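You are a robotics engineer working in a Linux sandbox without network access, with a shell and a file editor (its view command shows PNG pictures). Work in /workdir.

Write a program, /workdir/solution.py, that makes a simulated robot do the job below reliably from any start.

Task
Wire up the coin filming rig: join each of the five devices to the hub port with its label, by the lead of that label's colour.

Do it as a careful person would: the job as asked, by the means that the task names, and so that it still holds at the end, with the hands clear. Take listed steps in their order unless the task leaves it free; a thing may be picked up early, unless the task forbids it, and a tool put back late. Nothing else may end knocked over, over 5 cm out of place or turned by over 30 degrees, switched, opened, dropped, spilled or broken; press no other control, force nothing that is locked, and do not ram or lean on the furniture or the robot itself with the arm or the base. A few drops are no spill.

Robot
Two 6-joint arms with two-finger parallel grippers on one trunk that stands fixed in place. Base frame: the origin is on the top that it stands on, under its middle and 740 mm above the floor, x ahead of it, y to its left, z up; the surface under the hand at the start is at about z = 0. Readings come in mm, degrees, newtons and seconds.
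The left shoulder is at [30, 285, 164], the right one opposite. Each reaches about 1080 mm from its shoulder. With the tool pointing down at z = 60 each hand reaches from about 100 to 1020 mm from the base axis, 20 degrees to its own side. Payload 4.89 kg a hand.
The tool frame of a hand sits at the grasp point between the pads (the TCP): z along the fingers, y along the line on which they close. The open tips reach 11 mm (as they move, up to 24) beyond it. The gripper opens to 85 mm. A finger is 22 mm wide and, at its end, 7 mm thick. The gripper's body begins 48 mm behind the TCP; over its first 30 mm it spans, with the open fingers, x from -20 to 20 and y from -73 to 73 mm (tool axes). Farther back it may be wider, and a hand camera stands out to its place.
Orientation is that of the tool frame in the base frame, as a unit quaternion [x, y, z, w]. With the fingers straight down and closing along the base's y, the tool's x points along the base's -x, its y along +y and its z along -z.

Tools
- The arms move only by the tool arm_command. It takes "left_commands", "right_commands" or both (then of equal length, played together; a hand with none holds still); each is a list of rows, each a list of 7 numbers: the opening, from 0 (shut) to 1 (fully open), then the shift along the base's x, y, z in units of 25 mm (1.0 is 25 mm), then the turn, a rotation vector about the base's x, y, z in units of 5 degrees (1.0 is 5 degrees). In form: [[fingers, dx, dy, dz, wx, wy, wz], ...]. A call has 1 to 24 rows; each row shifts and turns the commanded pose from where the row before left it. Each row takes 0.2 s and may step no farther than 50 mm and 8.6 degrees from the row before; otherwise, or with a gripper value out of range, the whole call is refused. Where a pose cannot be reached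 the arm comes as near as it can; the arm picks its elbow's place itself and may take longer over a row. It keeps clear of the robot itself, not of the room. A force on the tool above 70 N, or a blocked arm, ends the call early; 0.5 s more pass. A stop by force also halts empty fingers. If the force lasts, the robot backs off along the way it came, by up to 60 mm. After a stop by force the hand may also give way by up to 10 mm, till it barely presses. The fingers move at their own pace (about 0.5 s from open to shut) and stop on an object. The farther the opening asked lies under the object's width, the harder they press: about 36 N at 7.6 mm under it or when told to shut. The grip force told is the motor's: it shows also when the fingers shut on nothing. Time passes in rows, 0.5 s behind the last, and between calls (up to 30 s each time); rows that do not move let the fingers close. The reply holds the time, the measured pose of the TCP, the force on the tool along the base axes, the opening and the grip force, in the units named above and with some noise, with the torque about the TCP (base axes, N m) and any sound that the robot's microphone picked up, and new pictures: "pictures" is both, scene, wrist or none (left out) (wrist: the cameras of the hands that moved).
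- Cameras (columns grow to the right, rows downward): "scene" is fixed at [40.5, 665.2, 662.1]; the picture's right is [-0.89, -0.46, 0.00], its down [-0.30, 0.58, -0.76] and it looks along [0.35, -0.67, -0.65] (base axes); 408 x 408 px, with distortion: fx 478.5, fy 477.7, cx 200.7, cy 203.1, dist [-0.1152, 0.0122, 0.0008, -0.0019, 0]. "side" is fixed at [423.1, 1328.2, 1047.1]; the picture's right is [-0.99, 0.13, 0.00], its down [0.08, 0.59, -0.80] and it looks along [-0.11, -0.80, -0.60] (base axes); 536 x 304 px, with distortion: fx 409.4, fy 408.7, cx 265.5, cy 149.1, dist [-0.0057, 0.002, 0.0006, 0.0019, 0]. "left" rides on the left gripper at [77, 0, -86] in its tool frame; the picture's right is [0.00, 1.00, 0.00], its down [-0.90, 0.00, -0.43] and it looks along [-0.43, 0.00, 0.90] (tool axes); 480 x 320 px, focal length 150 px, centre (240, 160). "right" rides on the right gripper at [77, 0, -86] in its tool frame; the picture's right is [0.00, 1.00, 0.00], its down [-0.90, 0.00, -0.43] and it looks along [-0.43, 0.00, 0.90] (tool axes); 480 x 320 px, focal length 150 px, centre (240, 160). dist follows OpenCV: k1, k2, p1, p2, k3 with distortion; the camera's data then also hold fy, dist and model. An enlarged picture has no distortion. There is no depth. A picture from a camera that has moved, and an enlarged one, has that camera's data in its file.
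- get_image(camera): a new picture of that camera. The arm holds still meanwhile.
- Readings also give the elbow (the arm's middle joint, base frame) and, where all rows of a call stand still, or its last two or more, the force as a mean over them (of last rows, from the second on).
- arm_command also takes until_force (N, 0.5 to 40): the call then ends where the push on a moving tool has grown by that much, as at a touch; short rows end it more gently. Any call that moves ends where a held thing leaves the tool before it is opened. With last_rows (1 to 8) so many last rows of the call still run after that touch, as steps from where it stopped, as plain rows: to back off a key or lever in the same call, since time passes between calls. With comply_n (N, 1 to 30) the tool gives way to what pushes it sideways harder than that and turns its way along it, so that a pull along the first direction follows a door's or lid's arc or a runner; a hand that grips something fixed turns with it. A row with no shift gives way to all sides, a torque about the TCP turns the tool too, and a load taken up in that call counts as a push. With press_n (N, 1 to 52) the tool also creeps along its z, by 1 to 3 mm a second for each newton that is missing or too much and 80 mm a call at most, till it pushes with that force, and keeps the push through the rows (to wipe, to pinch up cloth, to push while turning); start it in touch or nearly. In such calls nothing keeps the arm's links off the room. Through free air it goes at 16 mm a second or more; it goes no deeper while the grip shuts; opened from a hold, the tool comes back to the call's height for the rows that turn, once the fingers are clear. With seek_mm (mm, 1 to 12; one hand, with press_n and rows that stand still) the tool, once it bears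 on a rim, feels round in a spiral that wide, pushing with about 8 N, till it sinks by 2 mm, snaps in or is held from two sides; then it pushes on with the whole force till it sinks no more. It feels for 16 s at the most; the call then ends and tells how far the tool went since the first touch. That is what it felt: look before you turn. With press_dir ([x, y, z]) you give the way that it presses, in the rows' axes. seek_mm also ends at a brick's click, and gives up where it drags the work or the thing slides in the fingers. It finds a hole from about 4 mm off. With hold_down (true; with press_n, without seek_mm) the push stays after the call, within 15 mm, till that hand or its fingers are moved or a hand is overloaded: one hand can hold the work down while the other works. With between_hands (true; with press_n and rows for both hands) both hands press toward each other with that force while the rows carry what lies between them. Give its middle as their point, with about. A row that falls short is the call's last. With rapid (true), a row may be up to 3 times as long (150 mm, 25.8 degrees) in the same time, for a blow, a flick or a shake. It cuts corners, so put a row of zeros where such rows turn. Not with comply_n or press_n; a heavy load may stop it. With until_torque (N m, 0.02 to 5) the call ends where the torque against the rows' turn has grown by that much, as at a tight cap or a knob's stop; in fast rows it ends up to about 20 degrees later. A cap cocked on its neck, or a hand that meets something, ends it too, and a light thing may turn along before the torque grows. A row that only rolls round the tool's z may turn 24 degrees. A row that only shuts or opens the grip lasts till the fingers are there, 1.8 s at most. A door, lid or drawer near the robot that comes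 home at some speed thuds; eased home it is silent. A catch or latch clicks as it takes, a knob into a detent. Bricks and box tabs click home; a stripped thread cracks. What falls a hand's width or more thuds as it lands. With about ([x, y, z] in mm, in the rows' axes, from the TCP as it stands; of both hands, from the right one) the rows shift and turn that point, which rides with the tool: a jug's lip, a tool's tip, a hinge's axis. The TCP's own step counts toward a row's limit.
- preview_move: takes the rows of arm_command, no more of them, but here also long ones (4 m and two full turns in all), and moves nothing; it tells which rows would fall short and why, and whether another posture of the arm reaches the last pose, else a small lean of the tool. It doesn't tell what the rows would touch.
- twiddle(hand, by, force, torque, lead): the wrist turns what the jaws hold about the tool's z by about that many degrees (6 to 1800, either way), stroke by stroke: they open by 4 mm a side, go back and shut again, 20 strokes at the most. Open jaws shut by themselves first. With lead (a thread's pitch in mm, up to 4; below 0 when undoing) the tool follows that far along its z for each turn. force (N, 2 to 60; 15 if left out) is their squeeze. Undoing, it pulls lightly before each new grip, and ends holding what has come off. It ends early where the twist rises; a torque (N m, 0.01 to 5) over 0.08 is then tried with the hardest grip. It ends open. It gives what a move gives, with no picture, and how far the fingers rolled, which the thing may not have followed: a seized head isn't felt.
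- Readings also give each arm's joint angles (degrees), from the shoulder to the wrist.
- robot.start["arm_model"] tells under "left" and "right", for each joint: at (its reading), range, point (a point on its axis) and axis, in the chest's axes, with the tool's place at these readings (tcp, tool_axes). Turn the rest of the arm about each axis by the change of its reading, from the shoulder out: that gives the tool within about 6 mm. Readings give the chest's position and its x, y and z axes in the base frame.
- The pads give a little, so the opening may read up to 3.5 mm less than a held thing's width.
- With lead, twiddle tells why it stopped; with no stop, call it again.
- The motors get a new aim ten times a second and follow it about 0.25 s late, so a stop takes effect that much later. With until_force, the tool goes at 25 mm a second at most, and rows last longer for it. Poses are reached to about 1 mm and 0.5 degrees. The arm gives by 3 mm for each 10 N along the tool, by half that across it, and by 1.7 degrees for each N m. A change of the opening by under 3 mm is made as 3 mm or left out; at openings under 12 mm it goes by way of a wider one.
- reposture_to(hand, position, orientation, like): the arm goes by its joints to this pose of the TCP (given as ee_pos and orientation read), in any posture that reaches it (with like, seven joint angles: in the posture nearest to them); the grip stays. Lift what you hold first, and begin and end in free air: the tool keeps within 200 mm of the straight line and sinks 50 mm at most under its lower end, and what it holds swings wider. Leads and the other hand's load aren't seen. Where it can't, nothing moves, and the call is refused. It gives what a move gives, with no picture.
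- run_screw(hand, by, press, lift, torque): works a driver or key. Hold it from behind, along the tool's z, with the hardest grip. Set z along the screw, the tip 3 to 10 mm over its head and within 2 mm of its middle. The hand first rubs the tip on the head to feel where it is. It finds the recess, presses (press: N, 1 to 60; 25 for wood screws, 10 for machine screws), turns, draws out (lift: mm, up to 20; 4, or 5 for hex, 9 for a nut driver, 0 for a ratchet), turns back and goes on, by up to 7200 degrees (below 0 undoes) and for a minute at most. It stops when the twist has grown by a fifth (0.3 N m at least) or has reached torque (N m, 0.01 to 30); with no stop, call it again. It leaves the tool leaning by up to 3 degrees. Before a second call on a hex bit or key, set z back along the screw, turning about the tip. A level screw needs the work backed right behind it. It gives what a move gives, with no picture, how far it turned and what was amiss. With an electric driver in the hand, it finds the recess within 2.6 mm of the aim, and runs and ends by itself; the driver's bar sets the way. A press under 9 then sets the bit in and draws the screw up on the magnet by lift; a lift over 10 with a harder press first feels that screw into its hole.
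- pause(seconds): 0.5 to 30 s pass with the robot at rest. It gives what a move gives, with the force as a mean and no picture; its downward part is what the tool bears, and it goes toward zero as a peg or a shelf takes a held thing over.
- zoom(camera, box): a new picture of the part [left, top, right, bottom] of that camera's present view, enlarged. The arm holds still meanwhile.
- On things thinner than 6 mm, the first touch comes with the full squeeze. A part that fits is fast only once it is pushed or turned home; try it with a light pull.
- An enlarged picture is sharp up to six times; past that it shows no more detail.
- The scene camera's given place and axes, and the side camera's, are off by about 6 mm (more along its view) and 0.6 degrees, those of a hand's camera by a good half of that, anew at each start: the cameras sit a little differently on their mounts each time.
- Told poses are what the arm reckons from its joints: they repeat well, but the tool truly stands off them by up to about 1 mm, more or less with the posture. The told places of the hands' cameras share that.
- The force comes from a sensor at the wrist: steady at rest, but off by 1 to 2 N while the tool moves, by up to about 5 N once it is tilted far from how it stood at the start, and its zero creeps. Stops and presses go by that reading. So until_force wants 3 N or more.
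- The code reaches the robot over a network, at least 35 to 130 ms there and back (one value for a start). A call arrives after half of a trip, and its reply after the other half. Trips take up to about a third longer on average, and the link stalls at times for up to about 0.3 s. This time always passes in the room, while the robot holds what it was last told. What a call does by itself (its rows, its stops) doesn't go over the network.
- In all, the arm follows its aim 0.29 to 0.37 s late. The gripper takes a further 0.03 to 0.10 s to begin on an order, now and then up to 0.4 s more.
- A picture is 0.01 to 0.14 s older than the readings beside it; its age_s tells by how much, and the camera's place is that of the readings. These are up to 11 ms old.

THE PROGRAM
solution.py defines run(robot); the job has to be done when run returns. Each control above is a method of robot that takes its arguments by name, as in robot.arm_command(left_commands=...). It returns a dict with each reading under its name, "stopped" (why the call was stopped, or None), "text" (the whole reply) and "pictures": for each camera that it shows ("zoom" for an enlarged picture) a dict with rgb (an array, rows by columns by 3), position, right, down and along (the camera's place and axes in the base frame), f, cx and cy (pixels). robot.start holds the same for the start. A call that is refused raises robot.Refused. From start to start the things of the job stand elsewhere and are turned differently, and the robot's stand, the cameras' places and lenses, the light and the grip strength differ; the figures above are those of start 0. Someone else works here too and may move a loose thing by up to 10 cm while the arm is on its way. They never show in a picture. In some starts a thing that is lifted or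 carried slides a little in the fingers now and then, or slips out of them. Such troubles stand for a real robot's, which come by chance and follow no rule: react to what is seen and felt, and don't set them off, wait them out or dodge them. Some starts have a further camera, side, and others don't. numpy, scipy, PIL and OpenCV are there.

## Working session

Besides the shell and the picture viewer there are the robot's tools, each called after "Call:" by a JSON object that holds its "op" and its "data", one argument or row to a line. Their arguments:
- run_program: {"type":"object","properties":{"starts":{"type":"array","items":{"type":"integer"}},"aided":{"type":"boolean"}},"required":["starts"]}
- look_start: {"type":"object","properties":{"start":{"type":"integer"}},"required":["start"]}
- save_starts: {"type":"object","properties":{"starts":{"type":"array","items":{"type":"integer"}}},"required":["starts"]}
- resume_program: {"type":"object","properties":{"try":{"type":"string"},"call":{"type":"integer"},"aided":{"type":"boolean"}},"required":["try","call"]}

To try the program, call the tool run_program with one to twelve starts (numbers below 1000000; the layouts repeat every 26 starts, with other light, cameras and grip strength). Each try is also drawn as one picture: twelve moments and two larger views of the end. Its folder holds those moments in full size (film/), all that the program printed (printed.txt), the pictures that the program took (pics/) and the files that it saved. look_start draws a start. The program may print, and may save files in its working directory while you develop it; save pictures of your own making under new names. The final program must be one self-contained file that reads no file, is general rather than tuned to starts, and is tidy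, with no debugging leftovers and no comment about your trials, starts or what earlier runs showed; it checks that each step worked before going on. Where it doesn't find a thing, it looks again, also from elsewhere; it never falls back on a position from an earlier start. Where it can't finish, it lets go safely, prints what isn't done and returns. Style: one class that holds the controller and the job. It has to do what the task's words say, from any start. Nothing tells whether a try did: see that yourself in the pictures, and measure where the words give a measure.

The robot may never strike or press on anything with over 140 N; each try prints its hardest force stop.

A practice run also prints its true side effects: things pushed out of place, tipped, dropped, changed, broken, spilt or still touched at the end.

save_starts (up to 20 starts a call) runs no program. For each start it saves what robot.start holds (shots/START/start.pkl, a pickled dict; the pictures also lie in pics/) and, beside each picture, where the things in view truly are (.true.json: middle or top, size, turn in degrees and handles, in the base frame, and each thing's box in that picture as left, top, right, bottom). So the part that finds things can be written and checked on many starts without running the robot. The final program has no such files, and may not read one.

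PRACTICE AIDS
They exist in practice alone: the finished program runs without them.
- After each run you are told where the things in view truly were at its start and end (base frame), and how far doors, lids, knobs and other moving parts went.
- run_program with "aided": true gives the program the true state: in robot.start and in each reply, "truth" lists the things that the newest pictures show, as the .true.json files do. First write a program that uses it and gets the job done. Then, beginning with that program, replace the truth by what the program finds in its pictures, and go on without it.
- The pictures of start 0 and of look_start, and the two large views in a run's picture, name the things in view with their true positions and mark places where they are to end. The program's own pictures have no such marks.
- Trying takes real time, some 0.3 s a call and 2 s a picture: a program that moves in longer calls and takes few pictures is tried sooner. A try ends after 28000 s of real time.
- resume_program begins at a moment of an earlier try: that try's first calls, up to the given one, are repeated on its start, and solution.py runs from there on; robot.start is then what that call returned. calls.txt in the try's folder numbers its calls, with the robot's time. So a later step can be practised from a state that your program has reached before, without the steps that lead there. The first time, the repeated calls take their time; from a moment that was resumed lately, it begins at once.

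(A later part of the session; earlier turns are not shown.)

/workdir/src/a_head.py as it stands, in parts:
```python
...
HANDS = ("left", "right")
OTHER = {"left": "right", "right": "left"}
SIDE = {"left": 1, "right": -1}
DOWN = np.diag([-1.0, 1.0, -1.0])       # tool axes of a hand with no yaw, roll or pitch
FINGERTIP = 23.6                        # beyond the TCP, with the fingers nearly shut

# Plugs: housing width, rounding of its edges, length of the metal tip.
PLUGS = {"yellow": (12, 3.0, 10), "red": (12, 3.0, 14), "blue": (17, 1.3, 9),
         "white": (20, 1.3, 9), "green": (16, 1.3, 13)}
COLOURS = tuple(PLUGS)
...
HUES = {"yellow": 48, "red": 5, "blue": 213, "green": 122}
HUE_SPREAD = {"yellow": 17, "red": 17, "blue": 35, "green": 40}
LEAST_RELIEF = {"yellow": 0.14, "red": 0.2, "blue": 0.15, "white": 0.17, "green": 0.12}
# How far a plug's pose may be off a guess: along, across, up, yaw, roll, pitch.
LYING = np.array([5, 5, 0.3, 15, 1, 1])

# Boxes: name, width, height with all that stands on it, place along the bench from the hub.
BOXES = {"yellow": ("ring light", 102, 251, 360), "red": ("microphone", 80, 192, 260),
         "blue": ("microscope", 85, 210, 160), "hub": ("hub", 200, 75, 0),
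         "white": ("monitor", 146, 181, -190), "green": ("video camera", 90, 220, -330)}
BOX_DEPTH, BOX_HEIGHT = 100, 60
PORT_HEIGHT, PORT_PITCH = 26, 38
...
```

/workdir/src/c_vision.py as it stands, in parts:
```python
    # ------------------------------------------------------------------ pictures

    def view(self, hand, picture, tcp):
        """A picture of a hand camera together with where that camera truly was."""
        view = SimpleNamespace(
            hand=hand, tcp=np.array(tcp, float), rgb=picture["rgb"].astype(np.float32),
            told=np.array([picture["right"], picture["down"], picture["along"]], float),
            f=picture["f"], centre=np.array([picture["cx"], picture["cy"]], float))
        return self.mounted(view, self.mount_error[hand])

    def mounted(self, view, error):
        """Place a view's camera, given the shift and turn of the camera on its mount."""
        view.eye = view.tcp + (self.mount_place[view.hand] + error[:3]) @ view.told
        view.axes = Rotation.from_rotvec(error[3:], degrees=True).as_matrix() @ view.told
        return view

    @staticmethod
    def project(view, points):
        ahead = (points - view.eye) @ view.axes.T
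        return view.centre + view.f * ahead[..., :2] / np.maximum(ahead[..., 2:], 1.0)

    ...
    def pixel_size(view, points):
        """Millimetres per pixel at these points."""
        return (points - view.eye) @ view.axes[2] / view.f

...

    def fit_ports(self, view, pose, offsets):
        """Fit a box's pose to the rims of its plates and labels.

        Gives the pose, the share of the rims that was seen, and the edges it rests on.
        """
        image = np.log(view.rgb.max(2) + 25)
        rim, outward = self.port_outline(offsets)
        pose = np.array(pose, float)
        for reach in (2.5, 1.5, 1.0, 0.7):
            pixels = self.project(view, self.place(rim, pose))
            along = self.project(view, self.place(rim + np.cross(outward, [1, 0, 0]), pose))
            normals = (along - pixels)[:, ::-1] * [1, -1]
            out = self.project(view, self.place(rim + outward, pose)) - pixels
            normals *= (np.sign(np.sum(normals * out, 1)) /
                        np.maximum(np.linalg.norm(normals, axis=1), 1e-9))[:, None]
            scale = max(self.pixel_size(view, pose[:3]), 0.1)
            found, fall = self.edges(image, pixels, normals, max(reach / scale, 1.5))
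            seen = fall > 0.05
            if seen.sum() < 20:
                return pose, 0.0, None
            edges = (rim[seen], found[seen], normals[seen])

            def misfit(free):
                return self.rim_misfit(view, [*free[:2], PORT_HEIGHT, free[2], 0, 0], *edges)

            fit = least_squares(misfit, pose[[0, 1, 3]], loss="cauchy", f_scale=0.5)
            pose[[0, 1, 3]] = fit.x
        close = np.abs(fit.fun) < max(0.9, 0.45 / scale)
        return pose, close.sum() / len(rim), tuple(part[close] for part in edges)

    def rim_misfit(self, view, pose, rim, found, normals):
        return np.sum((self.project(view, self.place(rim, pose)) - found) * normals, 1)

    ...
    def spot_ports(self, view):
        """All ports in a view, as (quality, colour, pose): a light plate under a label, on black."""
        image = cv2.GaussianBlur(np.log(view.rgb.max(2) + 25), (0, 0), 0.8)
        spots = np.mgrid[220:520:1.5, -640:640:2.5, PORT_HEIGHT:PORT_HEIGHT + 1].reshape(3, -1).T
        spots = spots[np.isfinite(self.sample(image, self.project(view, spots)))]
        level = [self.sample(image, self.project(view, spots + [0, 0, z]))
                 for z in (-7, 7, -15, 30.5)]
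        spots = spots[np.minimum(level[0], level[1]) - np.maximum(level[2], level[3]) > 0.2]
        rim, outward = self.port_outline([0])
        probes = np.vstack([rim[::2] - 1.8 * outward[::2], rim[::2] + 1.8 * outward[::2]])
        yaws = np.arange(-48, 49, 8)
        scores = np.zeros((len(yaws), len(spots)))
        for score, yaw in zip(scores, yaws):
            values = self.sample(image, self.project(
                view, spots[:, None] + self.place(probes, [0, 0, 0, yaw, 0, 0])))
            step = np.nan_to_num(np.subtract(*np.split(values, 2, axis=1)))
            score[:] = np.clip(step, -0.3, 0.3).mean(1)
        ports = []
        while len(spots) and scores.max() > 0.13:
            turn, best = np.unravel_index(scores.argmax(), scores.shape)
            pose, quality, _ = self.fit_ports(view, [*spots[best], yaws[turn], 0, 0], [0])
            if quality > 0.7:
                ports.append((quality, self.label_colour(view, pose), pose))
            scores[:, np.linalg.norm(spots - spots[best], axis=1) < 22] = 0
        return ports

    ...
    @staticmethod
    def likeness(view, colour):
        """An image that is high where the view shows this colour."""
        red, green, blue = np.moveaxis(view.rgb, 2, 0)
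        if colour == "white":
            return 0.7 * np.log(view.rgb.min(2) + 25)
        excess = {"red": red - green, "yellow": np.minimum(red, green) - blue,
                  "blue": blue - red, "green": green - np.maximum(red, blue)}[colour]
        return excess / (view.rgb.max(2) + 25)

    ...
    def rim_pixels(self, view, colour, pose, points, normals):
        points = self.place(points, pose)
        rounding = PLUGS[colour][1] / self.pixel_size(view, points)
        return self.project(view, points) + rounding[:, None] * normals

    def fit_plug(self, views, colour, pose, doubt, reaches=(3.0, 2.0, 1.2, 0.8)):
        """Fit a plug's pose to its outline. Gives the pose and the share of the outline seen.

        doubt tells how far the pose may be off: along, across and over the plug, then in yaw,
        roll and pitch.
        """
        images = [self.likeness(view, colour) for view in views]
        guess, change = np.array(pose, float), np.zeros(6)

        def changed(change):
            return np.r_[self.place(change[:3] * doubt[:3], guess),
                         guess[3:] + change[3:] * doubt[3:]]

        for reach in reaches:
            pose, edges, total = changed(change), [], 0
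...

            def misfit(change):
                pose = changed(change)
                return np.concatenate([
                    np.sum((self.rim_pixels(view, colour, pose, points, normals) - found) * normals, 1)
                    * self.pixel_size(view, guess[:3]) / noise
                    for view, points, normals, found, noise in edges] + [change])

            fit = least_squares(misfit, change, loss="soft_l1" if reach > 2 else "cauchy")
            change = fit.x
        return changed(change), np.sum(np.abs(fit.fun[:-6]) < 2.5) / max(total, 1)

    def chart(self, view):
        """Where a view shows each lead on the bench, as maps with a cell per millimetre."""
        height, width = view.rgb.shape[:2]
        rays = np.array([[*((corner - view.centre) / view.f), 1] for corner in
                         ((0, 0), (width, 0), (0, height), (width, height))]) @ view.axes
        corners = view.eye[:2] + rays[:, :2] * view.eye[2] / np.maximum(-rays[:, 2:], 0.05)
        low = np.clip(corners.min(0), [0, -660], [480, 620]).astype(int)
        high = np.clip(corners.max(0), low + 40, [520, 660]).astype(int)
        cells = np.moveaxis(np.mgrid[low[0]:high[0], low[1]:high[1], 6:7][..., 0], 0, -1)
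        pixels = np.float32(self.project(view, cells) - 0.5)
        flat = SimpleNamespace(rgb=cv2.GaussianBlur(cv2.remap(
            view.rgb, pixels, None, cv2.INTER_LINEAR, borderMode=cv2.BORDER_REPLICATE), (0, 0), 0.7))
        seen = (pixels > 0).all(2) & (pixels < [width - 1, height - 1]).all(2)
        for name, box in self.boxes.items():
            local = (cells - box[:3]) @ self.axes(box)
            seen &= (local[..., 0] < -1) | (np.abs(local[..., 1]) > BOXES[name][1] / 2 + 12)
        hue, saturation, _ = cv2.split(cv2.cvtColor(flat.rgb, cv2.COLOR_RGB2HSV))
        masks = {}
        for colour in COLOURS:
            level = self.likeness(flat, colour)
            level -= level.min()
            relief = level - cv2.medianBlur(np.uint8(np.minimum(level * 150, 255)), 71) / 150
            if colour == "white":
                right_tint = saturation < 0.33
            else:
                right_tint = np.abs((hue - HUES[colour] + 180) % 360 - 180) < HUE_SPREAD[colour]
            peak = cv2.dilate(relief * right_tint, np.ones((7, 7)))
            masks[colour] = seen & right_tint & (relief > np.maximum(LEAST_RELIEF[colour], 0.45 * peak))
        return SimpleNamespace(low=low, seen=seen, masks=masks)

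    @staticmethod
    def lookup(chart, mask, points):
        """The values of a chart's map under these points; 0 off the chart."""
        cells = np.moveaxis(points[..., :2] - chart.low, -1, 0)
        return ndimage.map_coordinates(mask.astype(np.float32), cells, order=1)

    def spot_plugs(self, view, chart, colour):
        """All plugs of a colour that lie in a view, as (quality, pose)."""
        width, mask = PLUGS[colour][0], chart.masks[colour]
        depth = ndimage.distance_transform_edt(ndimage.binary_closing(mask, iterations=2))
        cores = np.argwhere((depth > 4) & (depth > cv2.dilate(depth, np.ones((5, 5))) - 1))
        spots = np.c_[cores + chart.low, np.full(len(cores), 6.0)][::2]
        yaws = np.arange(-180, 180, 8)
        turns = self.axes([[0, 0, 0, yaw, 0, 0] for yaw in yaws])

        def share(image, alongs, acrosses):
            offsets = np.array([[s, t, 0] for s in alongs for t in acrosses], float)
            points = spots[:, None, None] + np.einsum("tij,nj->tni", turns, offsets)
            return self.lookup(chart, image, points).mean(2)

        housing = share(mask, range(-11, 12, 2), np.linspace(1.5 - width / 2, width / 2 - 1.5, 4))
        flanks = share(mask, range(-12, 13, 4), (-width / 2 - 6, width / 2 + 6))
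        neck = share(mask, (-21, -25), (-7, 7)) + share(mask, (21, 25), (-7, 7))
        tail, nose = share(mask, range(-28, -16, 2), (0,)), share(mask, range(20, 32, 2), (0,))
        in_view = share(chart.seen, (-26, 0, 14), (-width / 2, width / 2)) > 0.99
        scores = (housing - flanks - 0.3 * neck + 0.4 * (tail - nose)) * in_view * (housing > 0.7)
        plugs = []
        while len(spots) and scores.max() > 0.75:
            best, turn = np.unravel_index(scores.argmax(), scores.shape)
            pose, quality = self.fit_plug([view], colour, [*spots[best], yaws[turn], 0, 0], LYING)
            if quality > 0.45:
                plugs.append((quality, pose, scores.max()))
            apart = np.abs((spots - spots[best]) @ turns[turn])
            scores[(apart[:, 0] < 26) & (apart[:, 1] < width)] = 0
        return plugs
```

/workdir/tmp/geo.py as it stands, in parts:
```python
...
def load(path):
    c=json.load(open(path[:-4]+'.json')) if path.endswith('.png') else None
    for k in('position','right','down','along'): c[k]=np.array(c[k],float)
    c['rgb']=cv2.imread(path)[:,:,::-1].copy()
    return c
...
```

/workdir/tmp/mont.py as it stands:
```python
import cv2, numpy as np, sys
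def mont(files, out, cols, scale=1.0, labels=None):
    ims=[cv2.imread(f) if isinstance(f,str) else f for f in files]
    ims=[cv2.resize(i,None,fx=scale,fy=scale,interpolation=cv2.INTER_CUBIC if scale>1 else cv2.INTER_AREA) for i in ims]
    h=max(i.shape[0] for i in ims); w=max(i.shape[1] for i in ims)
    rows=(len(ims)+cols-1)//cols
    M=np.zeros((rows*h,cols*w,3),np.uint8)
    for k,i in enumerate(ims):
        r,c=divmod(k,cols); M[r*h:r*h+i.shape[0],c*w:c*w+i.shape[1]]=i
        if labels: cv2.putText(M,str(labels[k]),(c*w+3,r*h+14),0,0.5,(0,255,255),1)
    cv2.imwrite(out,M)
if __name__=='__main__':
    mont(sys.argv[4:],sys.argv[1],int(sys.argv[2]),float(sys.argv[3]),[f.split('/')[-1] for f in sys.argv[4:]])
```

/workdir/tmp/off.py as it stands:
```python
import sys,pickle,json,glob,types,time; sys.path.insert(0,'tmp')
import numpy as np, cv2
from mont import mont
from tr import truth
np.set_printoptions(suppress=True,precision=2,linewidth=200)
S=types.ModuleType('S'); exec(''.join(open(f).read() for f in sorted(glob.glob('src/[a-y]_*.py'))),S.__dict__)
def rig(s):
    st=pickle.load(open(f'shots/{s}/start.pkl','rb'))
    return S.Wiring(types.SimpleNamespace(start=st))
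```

```bash
cd /workdir; python3 - <<'E'
s=open('src/c_vision.py').read()
s=s.replace('''    def fit_ports(self, view, pose, offsets):
        """Fit a box's pose to the rims of its plates and labels.
''','''    def fit_ports(self, view, pose, offsets, height_doubt):
        """Fit a box's pose to the rims of its plates and labels.
''')
s=s.replace('''                return self.rim_misfit(view, [*free[:2], PORT_HEIGHT, free[2], 0, 0], *edges)

            fit = least_squares(misfit, pose[[0, 1, 3]], loss="cauchy", f_scale=0.5)
            pose[[0, 1, 3]] = fit.x
        close = np.abs(fit.fun) < max(0.9, 0.45 / scale)''','''                return np.r_[self.rim_misfit(view, [*free, 0, 0], *edges),
                             (free[2] - PORT_HEIGHT) / height_doubt]

            fit = least_squares(misfit, pose[:4], loss="soft_l1", f_scale=0.4)
            pose[:4] = fit.x
        close = np.abs(fit.fun[:-1]) < max(0.9, 0.45 / scale)''')
s=s.replace('''yaws[turn], 0, 0], [0])
            if quality > 0.7''','''yaws[turn], 0, 0], [0], 8)
            if quality > 0.7''')
i=s.index('    def chart('); j=s.index('    @staticmethod\n    def lookup')
s=s[:i]+'''    def chart(self, views):
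        """Where views from one place show each lead on the bench: maps with a cell per mm."""
        cells = np.moveaxis(np.mgrid[0:BENCH[0], -BENCH[1]:BENCH[1], 6:7][..., 0], 0, -1)
        chart = SimpleNamespace(views=views, seen=np.zeros(cells.shape[:2], bool),
                                masks={colour: np.zeros(cells.shape[:2], bool) for colour in COLOURS})
        bare = np.ones(cells.shape[:2], bool)
        for name, box in self.boxes.items():
            local = (cells - box[:3]) @ self.axes(box)
            bare &= (local[..., 0] < -1) | (np.abs(local[..., 1]) > BOXES[name][1] / 2 + 12)
        for view in views:
            pixels = np.float32(self.project(view, cells) - 0.5)
            seen = (pixels > 0).all(2) & (pixels < 2 * self.middle(view) - 1).all(2)
            if not seen.any():
                continue
            part = ndimage.find_objects(seen.astype(int))[0]
            seen = seen[part] & bare[part]
            chart.seen[part] |= seen
            flat = cv2.remap(view.rgb, pixels[part], None, cv2.INTER_LINEAR,
                             borderMode=cv2.BORDER_REFLECT)
            flat = cv2.GaussianBlur(flat, (0, 0), 0.7)
            hue, saturation, _ = cv2.split(cv2.cvtColor(flat, cv2.COLOR_RGB2HSV))
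            for colour in COLOURS:
                level = self.likeness(flat, colour)
                level -= level.min()
                relief = level - cv2.medianBlur(np.uint8(np.minimum(level * 150, 255)), 71) / 150
                if colour == "white":
                    relief *= saturation < 0.33
                else:
                    relief *= np.abs((hue - HUES[colour] + 180) % 360 - 180) < HUE_SPREAD[colour]
                least = np.maximum(LEAST_RELIEF[colour], 0.45 * cv2.dilate(relief, np.ones((7, 7))))
                chart.masks[colour][part] |= seen & (relief > least)
        return chart

    @staticmethod
    def middle(view):
        return np.array(view.rgb.shape[1::-1]) / 2

'''+s[j:]
s=s.replace('''    def lookup(chart, mask, points):
        """The values of a chart's map under these points; 0 off the chart."""
        cells = np.moveaxis(points[..., :2] - chart.low, -1, 0)''','''    def lookup(mask, points):
        """The values of a chart's map under these points; 0 off the chart."""
        cells = np.moveaxis(points[..., :2] + [0, BENCH[1]], -1, 0)''')
s=s.replace('def spot_plugs(self, view, chart, colour)','def spot_plugs(self, chart, colour)').replace('that lie in a view, as','that lie on a chart, as')
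s=s.replace('cores + chart.low','cores - [0, BENCH[1]]').replace('self.lookup(chart, image, points)','self.lookup(image, points)')
s=s.replace('''        in_view = share(chart.seen, (-26, 0, 14), (-width / 2, width / 2)) > 0.99
        scores = (housing - flanks - 0.3 * neck + 0.4 * (tail - nose)) * in_view * (housing > 0.7)''','''        scores = (housing - flanks - 0.3 * neck + 0.4 * (tail - nose)) * (housing > 0.7) * (tail > 0.3)''')
s=s.replace('''            pose, quality = self.fit_plug([view], colour, [*spots[best], yaws[turn], 0, 0], LYING)
            if quality > 0.45:
                plugs.append((quality, pose, scores.max()))''','''            view = min(chart.views, key=lambda view: np.max(
                np.abs(self.project(view, spots[best]) / self.middle(view) - 1)))
            pose, quality = self.fit_plug([view], colour, [*spots[best], yaws[turn], 0, 0], LYING)
            if quality > 0.45:
                plugs.append((quality + scores.max(), pose))''')
s=s.replace('''    def likeness(view, colour):
        """An image that is high where the view shows this colour."""
        red, green, blue = np.moveaxis(view.rgb, 2, 0)''','''    def likeness(rgb, colour):
        """An image that is high where a picture shows this colour."""
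        red, green, blue = np.moveaxis(rgb, 2, 0)''').replace('0.7 * np.log(view.rgb.min(2) + 25)','0.7 * np.log(rgb.min(2) + 25)').replace('excess / (view.rgb.max(2) + 25)','excess / (rgb.max(2) + 25)').replace('self.likeness(view, colour)','self.likeness(view.rgb, colour)')
s=s.replace('''    # ------------------------------------------------------------------ pictures

''','''    # ------------------------------------------------------------------ pictures

    def zoom(self, hand, middle, width):
        """An enlarged picture of a hand camera; middle and width are in pixels of the whole view."""
        whole = self.robot.start["pictures"][hand]["rgb"].shape[1::-1]
        size = np.array([3, 2]) * int(np.clip(width, whole[0] / 6 + 1, whole[0]) / 3)
        corner = np.clip(np.asarray(middle) - size / 2, 0, whole - size).astype(int)
        reply = self.robot.zoom(camera=hand, box=[*corner.tolist(), *(corner + size).tolist()])
        return self.view(hand, reply["pictures"]["zoom"], self.state[hand + "_ee_pos"])

    def look(self, hand, point, span):
        """An enlarged picture that is about span mm wide at this point."""
        whole = dict(self.robot.start["pictures"][hand])
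        tool = Rotation.from_quat(self.state[hand + "_orientation"]).as_matrix()
        whole["right"], whole["down"], whole["along"] = self.mount_axes[hand] @ tool.T
        view = self.view(hand, whole, self.state[hand + "_ee_pos"])
        point = np.asarray(point, float)[:3]
        return self.zoom(hand, self.project(view, point), span / self.pixel_size(view, point))

''')
open('src/c_vision.py','w').write(s)
s=open('src/a_head.py').read()
s=s.replace('''

# Plugs:''','''
BENCH = (480, 620)                      # how far ahead and to each side leads are looked for

# Plugs:''',1)
s=s.rstrip('\n')+'''

# The arms: foot of the left one, height of the shoulder, lengths of the links, sideways offset of
# the wrist, and the limits of the joints from the foot out.
FOOT, SHOULDER = np.array([60.0, 420.0, 0.0]), 164
UPPER_ARM, FOREARM, WRIST_LINK, HAND_LENGTH, WRIST_OFFSET = 425, 392, 100, 242, 134
JOINT_LIMITS = np.array([[-165, 165], [-90, 107], [12, 160], [-60, 265], [12, 165], [-172, 172]])

# Balls that cover a hand, in the tool frame: x, y, z, radius. The first four are the fingers.
HAND_BALLS = np.array([
    [0, -14, 6, 12], [0, 14, 6, 12], [0, -24, -18, 16], [0, 24, -18, 16],
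    [0, -40, -42, 20], [0, 40, -42, 20], [0, -42, -68, 22], [0, 42, -68, 22], [0, 0, -62, 30],
    [0, 0, -105, 42], [0, 0, -145, 42], [0, 0, -190, 44],
    [80, -14, -98, 24], [80, 14, -98, 24], [50, 0, -125, 25], [-36, 0, -92, 20], [-36, 0, -120, 20]])


'''
open('src/a_head.py','w').write(s)
E
cat > src/b_geom.py <<'E'
class Wiring:
    """The controller of both arms and the job that they do."""

    def __init__(self, robot):
        self.robot = robot
        self.state = robot.start
        self.boxes = {}
        self.bench = np.array([365.0, 60.0])
        self.pose = {hand: self.measured(hand) for hand in HANDS}
        self.opening = {hand: 85.0 for hand in HANDS}
        self.mount_error = {hand: np.zeros(6) for hand in HANDS}
        self.mount_place, self.mount_axes = {}, {}
        for hand in HANDS:
            picture = robot.start["pictures"][hand]
            axes = np.array([picture["right"], picture["down"], picture["along"]], float)
            tool = Rotation.from_quat(self.state[hand + "_orientation"]).as_matrix()
            self.mount_place[hand] = axes @ np.subtract(picture["position"], self.state[hand + "_ee_pos"])
            self.mount_axes[hand] = axes @ tool

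    # ------------------------------------------------------------------ poses

    @staticmethod
    def axes(pose):
        return Rotation.from_euler("ZXY", np.asarray(pose, float)[..., 3:], degrees=True).as_matrix()

    @staticmethod
    def as_pose(point, axes, yaw_near=0.0):
        angles = Rotation.from_matrix(axes).as_euler("ZXY", degrees=True)
        angles[0] += 360 * np.round((yaw_near - angles[0]) / 360)
        return np.r_[point, angles]

    def place(self, points, pose):
        """Points given in the frame of a pose, in the base frame."""
        return np.asarray(points, float) @ self.axes(pose).T + np.asarray(pose, float)[:3]

    def beside(self, pose, offset):
        """The pose that has this offset, itself a pose, in the frame of another."""
        return self.as_pose(self.place(offset[:3], pose), self.axes(pose) @ self.axes(offset),
                            pose[3] + offset[3])

    def offset(self, pose, other):
        """Another pose in the frame of this one."""
        axes = self.axes(pose)
        return self.as_pose(np.subtract(other[:3], pose[:3]) @ axes, axes.T @ self.axes(other))

    def tool(self, poses):
        """The TCP and the tool axes of hand poses."""
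        axes = self.axes(poses) @ DOWN
        return np.asarray(poses, float)[..., :3] - FINGERTIP * axes[..., 2], axes

    def measured(self, hand, yaw_near=0.0):
        axes = Rotation.from_quat(self.state[hand + "_orientation"]).as_matrix()
        return self.as_pose(self.state[hand + "_ee_pos"] + FINGERTIP * axes[:, 2], axes @ DOWN, yaw_near)

    # ------------------------------------------------------------------ keeping clear

    def arm(self, hand, poses):
        """For hand poses: balls that cover the arm, their radii, and its joint angles.

        The right arm is the mirror image of the left. The angles are NaN out of reach.
        """
        mirror = np.array([1, SIDE[hand], 1])
        tcp, axes = self.tool(np.atleast_2d(poses) * [*mirror, SIDE[hand], SIDE[hand], 1])
        up, shoulder = np.array([0.0, 0.0, 1.0]), FOOT + [0, 0, SHOULDER]
        wrist = tcp - HAND_LENGTH * axes[..., 2]
        with np.errstate(invalid="ignore", divide="ignore"):
            x, y, z = (wrist - shoulder).T
            radius = np.sqrt(x ** 2 + y ** 2 - WRIST_OFFSET ** 2)
            pan = np.arctan2(y, x) + np.arctan2(WRIST_OFFSET, radius)
            out = np.c_[np.cos(pan), np.sin(pan), 0 * pan]
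            across = np.cross(up, out)
            bend = np.arccos(-np.sum(axes[..., 2] * across, 1))
            link = np.cross(axes[..., 2], across) / np.sin(bend)[:, None]
            slope = np.arctan2(np.sum(link * out, 1), link[:, 2])
            radius, z = radius - WRIST_LINK * np.sin(slope), z - WRIST_LINK * np.cos(slope)
            elbow = np.arccos((radius ** 2 + z ** 2 - UPPER_ARM ** 2 - FOREARM ** 2)
                              / (2 * UPPER_ARM * FOREARM))
            lift = np.arctan2(radius, z) - np.arctan2(FOREARM * np.sin(elbow),
                                                      UPPER_ARM + FOREARM * np.cos(elbow))
        spin = np.arctan2(-np.sum(link * axes[..., 1], 1), -np.sum(link * axes[..., 0], 1))
        joints = np.degrees(np.c_[-pan, lift, elbow, lift + elbow + np.pi / 2 - slope, bend, spin])
        top = shoulder + UPPER_ARM * (np.sin(lift)[:, None] * out + np.cos(lift)[:, None] * up)
        knee = wrist - WRIST_LINK * link
        tubes = [(FOOT + 60 * up + 0 * out, shoulder + 0 * out, 2, 70),
                 (shoulder - 70 * across, shoulder - 145 * across, 2, 66),
                 (shoulder - 138 * across, top - 138 * across, 9, 56),
                 (top - 145 * across, top, 3, 66),
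                 (top - 7 * across, knee + 127 * across, 9, 46),
                 (knee + 145 * across, knee - 15 * across, 4, 47),
                 (knee, wrist + 15 * link, 3, 47),
                 (wrist, wrist - 15 * axes[..., 2], 2, 47)]
        balls = [tcp[:, None] + np.einsum("nij,kj->nki", axes, HAND_BALLS[:, :3])]
        balls += [np.linspace(a, b, count, axis=1) for a, b, count, _ in tubes]
        radii = np.concatenate([HAND_BALLS[:, 3]] + [[size] * count for _, _, count, size in tubes])
        return np.concatenate(balls, 1) * mirror, radii, joints

    def clearance(self, hand, poses, other, touching=None):
        """How far the arm keeps from everything at each pose, with the other hand at its own pose.

        The fingers may touch the bench, and the box named by touching. Out of reach gives -100.
        """
        balls, radii, joints = self.arm(hand, poses)
        x, y, z = np.moveaxis(balls, 2, 0)
        hand_part, foot = slice(len(HAND_BALLS)), slice(len(HAND_BALLS), len(HAND_BALLS) + 2)
        lowest = z + 5
        lowest[:, :4] = lowest[:, foot] = 1000
        gaps = [lowest, self.bench[0] + BACK_WALL - x, y - self.bench[1] - SIDE_WALL]

        def block(local, low, high):
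            return np.linalg.norm(np.maximum(np.maximum(low - local, local - high), 0), axis=2)

        for name, box in self.boxes.items():
            local, (_, width, height, _) = (balls - [*box[:2], 0]) @ self.axes(box), BOXES[name]
            low = block(local, [0, -width / 2, 0], [BOX_DEPTH, width / 2, BOX_HEIGHT])
            low[:, :4] += 30 * (name == touching)
            gaps += [low, block(local, [10, -width / 2, 0], [BOX_DEPTH - 10, width / 2, height])]
        gaps.append(block(balls, *MAST_FOOT))
        gaps.append(block(balls, *MAST))
        others, sizes, _ = self.arm(OTHER[hand], other)
        gaps.append((np.linalg.norm(balls[:, :, None] - others[0], axis=3) - sizes - 10).min(2))
        own = slice(foot.start, foot.start + 13)
        inner = np.linalg.norm(balls[:, hand_part, None] - balls[:, None, own], axis=3) - radii[own]
        gap = np.minimum((np.min(gaps, 0) - radii).min(1), (inner.min(2) - radii[hand_part]).min(1))
        allowed = ((joints > JOINT_LIMITS[:, 0]) & (joints < JOINT_LIMITS[:, 1])).all(1)
        allowed &= np.abs(joints[:, 5] + joints[:, 0] * -1 - SIDE[hand] * np.atleast_2d(poses)[:, 3]) < 150
        return np.where(allowed, gap, -100.0)

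E
python3 - <<'E'
s=open('/workdir/src/a_head.py').read()
s=s.replace('''
# The arms:''','''
# The room: walls, from the front of the row at the hub, and the camera mast between the arms.
BACK_WALL, SIDE_WALL = 310, -590
MAST_FOOT, MAST = ([-150, -45, 0], [55, 45, 110]), ([-250, -30, 0], [10, 30, 1000])

# The arms:''')
open('/workdir/src/a_head.py','w').write(s)
E
cat > tmp/t2.py <<'E'
import sys; sys.path.insert(0,'tmp')
from off import *
w=rig(0)
d=pickle.load(open(f'runs/010_start0/data.pkl','rb'))
for c in d[8::5]:
    h=c['hand']; w.state={h+'_ee_pos':np.array(c['pos']),h+'_orientation':c['quat']}
    p=w.measured(h); print(h,p,w.arm(h,p)[2][0]-np.delete(c['joints'],2),c['joints'][0],c['joints'][6])
E
python3 tmp/t2.py
```

```text
left [331.83 -38.41 125.69  -0.22   0.24  -4.93] [ 0.08  0.04 -0.04 -0.08  0.14  0.05] 46.6 46.3
left [332.59 -87.93 126.35  39.8    0.18  -9.95] [-0.02  0.01 -0.    0.04 -0.07 -0.09] 53.0 92.9
left [322.51 -13.55 127.55 -70.04   0.09 -20.2 ] [ 0.06 -0.   -0.01 -0.01  0.01  0.12] 37.6 -30.9
left [310.95 240.26  73.   -20.28  -0.13   0.09] [ 0.07  0.06 -0.    0.04  0.09  0.09] 9.7 -10.6
right [333.46 -38.25  91.08   0.03   0.11 -35.06] [-0.07  0.01  0.09  0.06 -0.04 -0.01] 52.9 47.2
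right [333.45  11.05 127.07 -40.05  -0.19 -10.2 ] [ 0.   -0.01 -0.05  0.03  0.    0.12] 47.8 87.7
right [287.13 -38.06 177.81  -0.1    0.13 -15.06] [-0.05  0.    0.05 -0.08 -0.14 -0.03] 48.6 47.7
right [ 338.57 -234.37   73.7  -120.26   -0.53   -0.23] [ 0.04  0.01 -0.03 -0.07  0.03 -0.01] 9.9 130.2
```

```bash
cd /workdir; cat > src/b_move.py <<'E'
    def way(self, poses, step=25.0, turn=7.0):
        """Poses at even steps along the straight pieces between these."""
        way = [np.asarray(poses[0], float)]
        for a, b in zip(poses, poses[1:]):
            (tcp_a, tcp_b), (axes_a, axes_b) = self.tool([a, b])
            angle = max(np.degrees(Rotation.from_matrix(axes_b @ axes_a.T).magnitude()),
                        np.linalg.norm(np.subtract(b, a)[3:]))
            count = int(np.ceil(max(np.linalg.norm(tcp_b - tcp_a) / step, angle / turn, 1)))
            way += list(np.linspace(a, b, count + 1)[1:])
        return np.array(way)

    def route(self, hand, start, goal, other, ceiling=400):
        """Waypoints from start to goal that keep the arm clear, or None."""
        ends = self.clearance(hand, [start, goal], other)
        if ends[1] < 0:
            return None

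        def is_clear(points):
            way = self.way([start, *points])
            wanted = np.minimum.reduce([
                np.full(len(way), MARGIN),
                ends[0] - 2 + 0.1 * np.linalg.norm(way[:, :3] - start[:3], axis=1),
                ends[1] - 2 + 0.1 * np.linalg.norm(way[:, :3] - goal[:3], axis=1)])
            return (self.clearance(hand, way, other) >= wanted).all()

        def raised(pose, height):
            return np.r_[pose[:2], max(pose[2], height), pose[3:]]

        heights = [h for h in (70, 130, 200, 280, 360) if h <= ceiling]
        options = [[goal]] + [[raised(start, h), raised(goal, h), goal] for h in heights]
        random = np.random.default_rng(0)
        for spread in np.linspace(0.2, 1, 150):
            stops = []
            for share in np.sort(random.uniform(size=2)):
                stop = start + share * (goal - start) + spread * random.normal(0, [90, 90, 0, 25, 0, 0])
                stop[2] = random.uniform(70, ceiling)
                stop[4:] *= random.uniform()
                stops.append(stop)
            options.append([raised(start, stops[0][2]), *stops, raised(goal, stops[1][2]), goal])
        return next((points for points in options if is_clear(points)), None)

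    # ------------------------------------------------------------------ moving

    def play(self, ways, **options):
        """Send each hand along its poses, one to a row. Gives False if that ended early."""
        length = max(map(len, ways.values()))
        for first in range(0, length, 24):
            commands = {}
            for hand, way in ways.items():
                way = [self.pose[hand]] + [way[min(k, len(way) - 1)]
                                           for k in range(first, min(first + 24, length))]
                tcp, axes = self.tool(way)
                turns = Rotation.from_matrix(axes[1:] @ axes[:-1].transpose(0, 2, 1))
                commands[hand + "_commands"] = np.c_[
                    np.full(len(way) - 1, self.opening[hand] / 85), np.diff(tcp, axis=0) / 25,
                    turns.as_rotvec(degrees=True) / 5].tolist()
                self.pose[hand] = np.array(way[-1], float)
            self.state = self.robot.arm_command(**commands, pictures="none", **options)
            self.heard += str(self.state.get("heard", ""))
            short = any("out of reach" in key for key in self.state)
            if self.state["stopped"] or short or "press_n" in options:
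                for hand in ways:
                    self.pose[hand] = self.measured(hand, self.pose[hand][3])
                return False
        return True

    def eased(self, hand, points, step):
        """Rows through these waypoints that slow down at each."""
        rows, last = [], self.pose[hand]
        for point in points:
            if np.abs(point - last).max() > 0.01:
                way = self.way([last, point], step)
                rows += [*way[1:-1], 0.7 * point + 0.3 * way[-2], point]
            last = point
        return rows + [last]

    def move(self, hand, *points, step=40.0):
        """Move a hand through free air, straight from waypoint to waypoint."""
        if not self.play({hand: self.eased(hand, points, step)}):
            raise RuntimeError(f"the {hand} arm was stopped on its way ({self.state['stopped']})")

    def travel(self, hand, goal, ceiling=400, step=40.0):
        """Move a hand to a pose by a way that is clear."""
        points = self.route(hand, self.pose[hand], goal, self.pose[OTHER[hand]], ceiling)
        if points is None:
            raise RuntimeError(f"the {hand} arm has no clear way")
        self.move(hand, *points, step=step)

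    def settle(self, hand, goal):
        """Move a hand to a pose nearby and take out what it then still stands off."""
        self.move(hand, goal, step=15.0)
        error = goal - self.measured(hand, goal[3])
        if np.abs(error[:3]).max() > 0.25:
            self.move(hand, self.pose[hand] + np.clip(error, -2, 2))

    def grip(self, hand, opening):
        """Set the fingers and give the opening that they reach."""
        self.opening[hand] = opening
        self.play({hand: [self.pose[hand]] * 3})
        return self.state[hand + "_opening"]

    def move_both(self, goals):
        """Move both hands straight, each within its own half of the bench."""
        if not self.play({hand: self.eased(hand, goals[hand], 40.0) for hand in goals}):
            raise RuntimeError(f"an arm was stopped on its way ({self.state['stopped']})")

    @staticmethod
    def home(hand, pitch=0.0):
        """The pose from which a hand looks over its half of the bench."""
        return np.array([270 - 1.5 * pitch, 286 * SIDE[hand], 246, 0, 0, pitch])

    @staticmethod
    def parking(hand):
        """Poses in which a hand is out of the other one's way."""
        return [np.array([x, y * SIDE[hand], z, 0, 0, 0], float)
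                for x, y, z in ((270, 286, 246), (380, 340, 340), (560, 300, 400), (330, 640, 330))]

E
cat > src/d_survey.py <<'E'
    # ------------------------------------------------------------------ taking stock

    def name_ports(self, ports):
        """The poses of the boxes that these ports belong to."""
        def hub_from(colour, pose):
            return self.beside(pose, np.array([0, -self.slots[colour], 0, 0, 0, 0]))

        def neighbours(pose):
            return any(abs(np.linalg.norm(other[:2] - pose[:2]) - PORT_PITCH) < 4 for *_, other in ports)

        on_hub = [(colour, pose) for _, colour, pose in ports if neighbours(pose)]
        if not self.slots and {colour for colour, _ in on_hub} == set(COLOURS):
            order = sorted(COLOURS, key=lambda c: np.median([p[1] for k, p in on_hub if k == c]))
            self.slots = {colour: PORT_PITCH * (k - 2) for k, colour in enumerate(order)}
        boxes = {}
        if self.slots and on_hub:
            boxes["hub"] = np.median([hub_from(*port) for port in on_hub], 0)
        hub = boxes.get("hub", self.boxes.get("hub"))
        for _, colour, pose in sorted(ports, key=lambda port: port[0]):
            if hub is not None and not neighbours(pose) and np.linalg.norm(pose[:2] - hub[:2]) > 110:
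                boxes[colour] = pose
        return boxes

    def find_boxes(self):
        """Find the hub and the devices, from farther places where one is missing."""
        ports = []
        for shift, pitch in ((0, -15), (-50, -8), (50, -8), (-110, -20)):
            self.move_both({hand: [self.home(hand, pitch) + [0, shift * SIDE[hand], 0, 0, 0, 0]]
                            for hand in HANDS})
            for hand in HANDS:
                for y in (-170, 30, 230):
                    view = self.look(hand, [390, self.pose[hand][1] - y * SIDE[hand], 36], 330)
                    ports += self.spot_ports(view)
            self.boxes.update(self.name_ports(ports))
            if len(self.boxes) == len(BOXES):
                break
        if "hub" not in self.boxes:
            raise RuntimeError("the hub is not to be seen")
        self.bench = np.array([
            max(self.place([[BOX_DEPTH, y * BOXES[name][1] / 2, 0] for y in (-1, 1)], box)[:, 0].max()
                for name, box in self.boxes.items()) - BOX_DEPTH,
            np.median([box[1] - BOXES[name][3] for name, box in self.boxes.items()])])

    def calibrate(self, hand):
        """Work out how a camera sits on its hand by looking at the hub from several sides."""
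        offsets, sightings = list(self.slots.values()), []
        for stand in ([-90, 60, 100, -65, 0, -15], [-120, 0, 150, 0, 0, -15],
                      [-75, 0, 65, 0, 0, -35], [-90, -60, 100, 65, 0, -15])[::SIDE[hand]]:
            goal = self.beside(self.boxes["hub"], np.array(stand, float))
            if self.clearance(hand, goal, self.pose[OTHER[hand]])[0] < 5:
                continue
            self.travel(hand, goal)
            view = self.look(hand, self.boxes["hub"][:3] + [0, 0, 10], 215)
            hub = self.name_ports(self.spot_ports(view)).get("hub")
            if hub is not None:
                hub, quality, edges = self.fit_ports(view, hub, offsets, 8)
                if quality > 0.45:
                    sightings.append((view, edges))
                    self.boxes["hub"] = hub
        if len(sightings) < 3:
            return False

        def misfit(free):
            hub = [*free[6:8], PORT_HEIGHT, free[8], 0, 0]
            return np.concatenate([self.rim_misfit(self.mounted(view, free[:6]), hub, *edges)
                                   for view, edges in sightings] + [free[:6] / [4, 4, 6, .1, .1, .1]])

        fit = least_squares(misfit, np.r_[np.zeros(6), self.boxes["hub"][[0, 1, 3]]], loss="soft_l1")
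        self.note("calibrate", hand, fit.x, np.std(fit.fun), len(sightings))
        if np.std(fit.fun) > 0.8:
            return False
        self.mount_error[hand] = fit.x[:6]
        self.boxes["hub"] = np.array([*fit.x[6:8], PORT_HEIGHT, fit.x[8], 0, 0])
        return True

    def look_round(self, hand):
        """A chart of the bench as a hand sees it from where it is."""
        return self.chart([self.zoom(hand, (column, row), 180)
                           for column in (160, 320) for row in (60, 140)])

E
python3 - <<'E'
s=open('/workdir/src/a_head.py').read()
s=s.replace('''
# The arms:''','''MARGIN = 18                             # what a travelling arm keeps from everything

# The arms:''')
s=s.replace('''LYING = np.array([5, 5, 0.3, 15, 1, 1])
''','''LYING = np.array([5, 5, 0.3, 15, 1, 1])
LOOSE = np.array([5, 5, 2, 15, 8, 5])
HELD = np.array([3, 0.3, 2, 0.7, 1, 4])
''')
open('/workdir/src/a_head.py','w').write(s)
s=open('/workdir/src/b_geom.py').read()
s=s.replace("        self.boxes = {}\n","        self.heard = \"\"\n        self.boxes, self.slots = {}, {}\n")
open('/workdir/src/b_geom.py','w').write(s)
E
cat > tmp/dev.py <<'E'


import pickle, time
np.set_printoptions(suppress=True, precision=2, linewidth=200)
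class Dev(Wiring):
    def __init__(s, robot):
        s.log = []; s.t0 = time.time()
        super().__init__(robot)
    def note(s, *a):
        print(f"[{s.state['clock']:.0f}]", *[round(float(x), 2) if isinstance(x, (float, np.floating)) else x for x in a])
    def zoom(s, hand, middle, width):
        v = super().zoom(hand, middle, width)
        import sys
        f = sys._getframe(1); tag = f.f_code.co_name
        while tag in ('look', '<listcomp>'): f = f.f_back; tag = f.f_code.co_name
        d = dict(vars(v)); d['rgb'] = d['rgb'].astype(np.uint8)
        d.update(tag=tag, clock=s.state['clock'], pose=s.measured(hand), opening=s.state[hand + '_opening'])
        s.log.append(d); v.n = len(s.log) - 1
        return v
    def save(s):
        st = {k: v for k, v in vars(s).items() if k not in ('robot', 'state')}
        pickle.dump(st, open('dev.pkl', 'wb'))
    def show(s, hand, tag=''):
        r = s.state
        extra = {k: r[k] for k in r if not k.startswith(('left_', 'right_', 'chest')) and k not in ('clock', 'stopped', 'text', 'pictures', 'truth') and 'allow' not in k}
        s.note(tag, s.measured(hand), 'F', r[hand + '_wrist_force'], r[hand + '_opening'], r['stopped'], extra)
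E
cat > tmp/x1.py <<'E'
def run(robot):
    w = Dev(robot)
    try:
        w.move_both({h: [np.r_[w.pose[h][:2], max(w.pose[h][2], 320), 0, 0, 0], w.home(h) + [0, 0, 70, 0, 0, 0]] for h in HANDS})
        w.find_boxes(); w.note({k: v[:4] for k, v in w.boxes.items()}, w.bench, w.slots)
        for h in HANDS:
            w.calibrate(h); w.travel(h, w.home(h))
        done = {}
        for colour, hand, name, off in (('white', 'right', 'white', (0, 0)), ('green', 'right', 'green', (0, 0)), ('blue', 'left', 'blue', (0, 0)), ('red', 'left', 'hub', (0, 0)), ('yellow', 'left', 'yellow', (0, 0))):
            charts = [w.look_round(h) for h in HANDS]
            plugs = [p for c in charts for p in w.spot_plugs(c, colour)]
            w.note(colour, plugs)
            plug = max(plugs, key=lambda p: p[1][0] + 100 * min(p[0], 2))[1]
            width, _, tip = PLUGS[colour]
            G = np.array([-3, 0, -0.7, 0, 0, -20.])
            def up(p, z): return p + [0, 0, z, 0, 0, 0]
            w.opening[hand] = width + 16
            w.travel(hand, w.beside(plug, G + [0, 0, 70, 25, 0, 10]))
            v1 = w.look(hand, plug, 90)
            plug, q = w.fit_plug([v1], colour, plug, LYING); w.note('v1', plug, q)
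            w.move(hand, up(w.beside(plug, G), 22))
            v2 = w.look(hand, plug, 70)
            w.note('v2', *w.fit_plug([v2], colour, plug, LYING))
            w.note('v12', *w.fit_plug([v1, v2], colour, plug, LOOSE))
            plug, q = w.fit_plug([v1, v2], colour, plug, LYING)
            w.settle(hand, w.beside(plug, G)); w.grip(hand, 0); w.show(hand, 'gripped')
            held = w.offset(w.measured(hand), plug); held[[1, 3, 4]] = 0; w.note('held', held)
            def inhand():
                g = w.beside(w.measured(hand), held)
                p, q = w.fit_plug([w.look(hand, g, 70)], colour, g, HELD); w.note('inhand', w.offset(g, p), q)
            inhand()
            w.move(hand, up(w.pose[hand], 50)); inhand()
            def port(): return w.beside(w.boxes[name], np.array([0, w.slots[colour] if name == 'hub' else 0, 0, 0, 0, 0.]))
            def at(s, t=0, z=0): return w.beside(w.beside(port(), np.array([s - 13 - tip, t, z, 0, 0, 0.])), w.offset(held, np.zeros(6)))
            w.travel(hand, at(-30, 42 * SIDE[hand], 35), ceiling=140, step=25); inhand()
            v = w.look(hand, port()[:3] + [0, 0, 10], 110)
            ps = w.spot_ports(v); w.note('ports', ps)
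            p = min([p for p in ps if p[1] == colour], key=lambda p: np.linalg.norm(p[2] - port()))[2]
            if name == 'hub': p = w.beside(p, np.array([0, -w.slots[colour], 0, 0, 0, 0.]))
            p, q, _ = w.fit_ports(v, p, list(w.slots.values()) if name == 'hub' else [0], 0.02); w.note('port', p, q)
            w.boxes[name] = p
            w.move(hand, at(-12, 0, 5), step=20); w.settle(hand, at(-3)); w.look(hand, port(), 70); w.show(hand, 'before')
            for k in range(25):
                w.play({hand: [w.beside(w.pose[hand], np.r_[w.axes(w.pose[hand]).T @ w.axes(port())[:, 0] * 2, 0, 0, 0])]})
                d = w.offset(port(), w.beside(w.measured(hand), held)); F = np.array(w.state[hand + '_wrist_force']) @ w.axes(port())
                print('   in', np.round(d[:3] + [13 + tip, 0, 0], 1), np.round(F), w.state.get('heard', ''), end=';')
                if F[0] < -33: break
            print(); w.look(hand, port(), 70); inhand()
            for k in range(12):
                w.play({hand: [w.beside(w.pose[hand], np.r_[w.axes(w.pose[hand]).T @ w.axes(port())[:, 0] * -2.5, 0, 0, 0])]})
                d = w.offset(port(), w.beside(w.measured(hand), held)); F = np.array(w.state[hand + '_wrist_force']) @ w.axes(port())
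                print('   out', np.round(d[0] + 13 + tip, 1), np.round(F[0]), w.state.get('heard', ''), end=';')
            print()
            w.move(hand, at(-8))
            w.play({hand: w.way([w.pose[hand], at(60)], 3)[1:]}, until_force=30); w.show(hand, 'pushed')
            w.grip(hand, width + 12); w.move(hand, w.pose[hand] + [-25, 0, 70, 0, 0, 0]); w.travel(hand, w.home(hand))
    finally:
        w.save()
E
cat > mk.sh <<'E'
cat src/[a-y]_*.py tmp/dev.py tmp/$1.py > solution.py; python3 -m py_compile solution.py
E
sh mk.sh x1
```

```text
(no output)
```

Call:
{"op": "run_program", "data": {
  "starts": [0]
}}

```text
start 0: the program crashed; ended at 37 s after 34 calls; force stops 0; side effects: none; picture: runs/011_start0/film.png
truly, at the start (base frame, mm): yellow lead middle [211.0, 103.0, 3.0]; yellow plug middle [140.0, 200.0, 6.0], turned 26.0 degrees; yellow plug middle [167.0, 228.0, 6.0], turned 22.0 degrees; red lead middle [286.0, 107.0, 4.0]; red plug middle [311.0, 240.0, 6.0], turned -19.0 degrees; red plug middle [350.0, 214.0, 6.0], turned -16.0 degrees; blue lead middle [169.0, 52.0, 3.0]; blue plug middle [244.0, -59.0, 6.0], turned -145.0 degrees; blue plug middle [258.0, -26.0, 6.0], turned -140.0 degrees; white lead middle [281.0, -117.0, 3.0]; white plug middle [336.0, -233.0, 6.0], turned -144.0 degrees; white plug middle [373.0, -206.0, 6.0], turned -144.0 degrees; green lead middle [272.0, -370.0, 3.0]; green plug middle [222.0, -489.0, 6.0], turned 168.0 degrees; green plug middle [267.0, -499.0, 6.0], turned 168.0 degrees; preview monitor middle [465.0, -230.0, 91.0], turned -90.0 degrees
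truly, at the end (base frame, mm): yellow lead middle [211.0, 103.0, 3.0]; yellow plug middle [140.0, 200.0, 6.0], turned 26.0 degrees; yellow plug middle [167.0, 228.0, 6.0], turned 22.0 degrees; red lead middle [286.0, 107.0, 4.0]; red plug middle [311.0, 240.0, 6.0], turned -19.0 degrees; red plug middle [350.0, 214.0, 6.0], turned -16.0 degrees; blue lead middle [169.0, 52.0, 3.0]; blue plug middle [244.0, -59.0, 6.0], turned -145.0 degrees; blue plug middle [258.0, -26.0, 6.0], turned -140.0 degrees; white lead middle [281.0, -117.0, 3.0]; white plug middle [336.0, -233.0, 6.0], turned -144.0 degrees; white plug middle [373.0, -206.0, 6.0], turned -144.0 degrees; green lead middle [272.0, -370.0, 3.0]; green plug middle [222.0, -489.0, 6.0], turned 168.0 degrees; green plug middle [267.0, -499.0, 6.0], turned 168.0 degrees; ring light middle [442.0, 338.0, 126.0], turned -71.0 degrees
[5] {'hub': array([399.7 , -40.33,  33.92,  -2.14]), 'yellow': array([387.86, 324.36,  37.23,  17.73]), 'red': array([406.9 , 224.1 ,  37.34,  -0.56]), 'blue': array([407.75, 125.15,  34.6 ,  -0.81]), 'green': array([ 397.08, -367.58,   29.23,   -4.5 ]), 'white': array([ 407.82, -230.96,   30.43,   -0.14])} [408.34 -36.74] {'green': -76, 'white': -38, 'blue': 0, 'red': 38, 'yellow': 76}
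[18] calibrate left [ -2.52  -2.44   6.71   0.08   0.04   0.57 407.27 -37.84  -2.06] 0.3 4
[33] calibrate right [  2.73   2.71   5.04   0.03   0.31   0.12 408.   -38.05  -2.28] 0.27 4
[36] white [(np.float64(2.3984800577163696), array([ 338.29, -231.66,    5.99,  -54.39,   14.89,   -0.25])), (np.float64(2.2025773222766705), array([ 373.95, -205.9 ,    5.94,  -54.95,   -0.03,   -0.26])), (np.float64(1.4405567926519058), array([ 450.85, -439.71,    6.  ,   -0.08,  -26.75,   -0.07]))]
Traceback (most recent call last):
  File "solution.py", line 744, in run
    w.travel(hand, w.beside(plug, G + [0, 0, 70, 25, 0, 10]))
    ~~~~~~~~^^^^^^^^^^^^^^^^^^^^^^^^^^^^^^^^^^^^^^^^^^^^^^^^^
  File "solution.py", line 280, in travel
    raise RuntimeError(f"the {hand} arm has no clear way")
RuntimeError: the right arm has no clear way
```

```bash
cd /workdir; python3 - <<'E'
s=open('src/c_vision.py').read()
s=s.replace('''            def misfit(change):
                pose = changed(change)
                return np.concatenate([
                    np.sum((self.rim_pixels(view, colour, pose, points, normals) - found) * normals, 1)
                    * self.pixel_size(view, guess[:3]) / noise
                    for view, points, normals, found, noise in edges] + [change])

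            fit = least_squares(misfit, change, loss="soft_l1" if reach > 2 else "cauchy")
            change = fit.x
        return changed(change), np.sum(np.abs(fit.fun[:-6]) < 2.5) / max(total, 1)''','''            def misfit(change):
                pose = changed(change)
                return np.concatenate([
                    np.sum((self.rim_pixels(view, colour, pose, points, normals) - found) * normals, 1)
                    * self.pixel_size(view, guess[:3]) / noise
                    for view, points, normals, found, noise in edges])

            change = least_squares(lambda free: np.r_[np.arcsinh(misfit(free) / reach), free / reach * 2],
                                   change, xtol=1e-3).x
        return changed(change), np.sum(np.abs(misfit(change)) < 2.5) / max(total, 1)''')
s=s.replace('''        bare = np.ones(cells.shape[:2], bool)
''','''        bare = cells[..., 0] < self.bench[0] + 15
''')
open('src/c_vision.py','w').write(s)
E
cat > tmp/x2.py <<'E'
def run(robot):
    w = Dev(robot)
    w.move_both({h: [np.r_[w.pose[h][:2], max(w.pose[h][2], 320), 0, 0, 0], w.home(h) + [0, 0, 70, 0, 0, 0]] for h in HANDS})
    w.move_both({'left': [np.array([300, 400, 300, 0, 0, 0.])], 'right': [np.array([270, -286, 300, 0, 0, 0.])]})
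    robot.zoom(camera='side', box=[130, 120, 280, 220]); robot.zoom(camera='side', box=[130, 180, 280, 280])
    w.move('right', np.array([350, -130, 290, -50, 0, -35.]))
    w.look('right', [465, -330, 130], 420)
    w.move('right', np.array([300, -286, 290, 0, 0, 0.]), np.array([290, -286, 200, 0, 0, -45.]))
    w.look('right', [465, -330, 130], 420)
    w.move('right', np.array([300, -286, 300, 0, 0, 0.]))
    w.move('left', np.array([400, 470, 300, -70, 0, -40.]))
    w.look('left', [465, 230, 130], 420)
    w.move('left', np.array([330, 130, 300, 0, 0, 0.]), np.array([380, 0, 260, 60, 0, -45.]))
    w.look('left', [465, 200, 130], 420)
    w.save()
E
sh mk.sh x2
```

```text
(no output)
```

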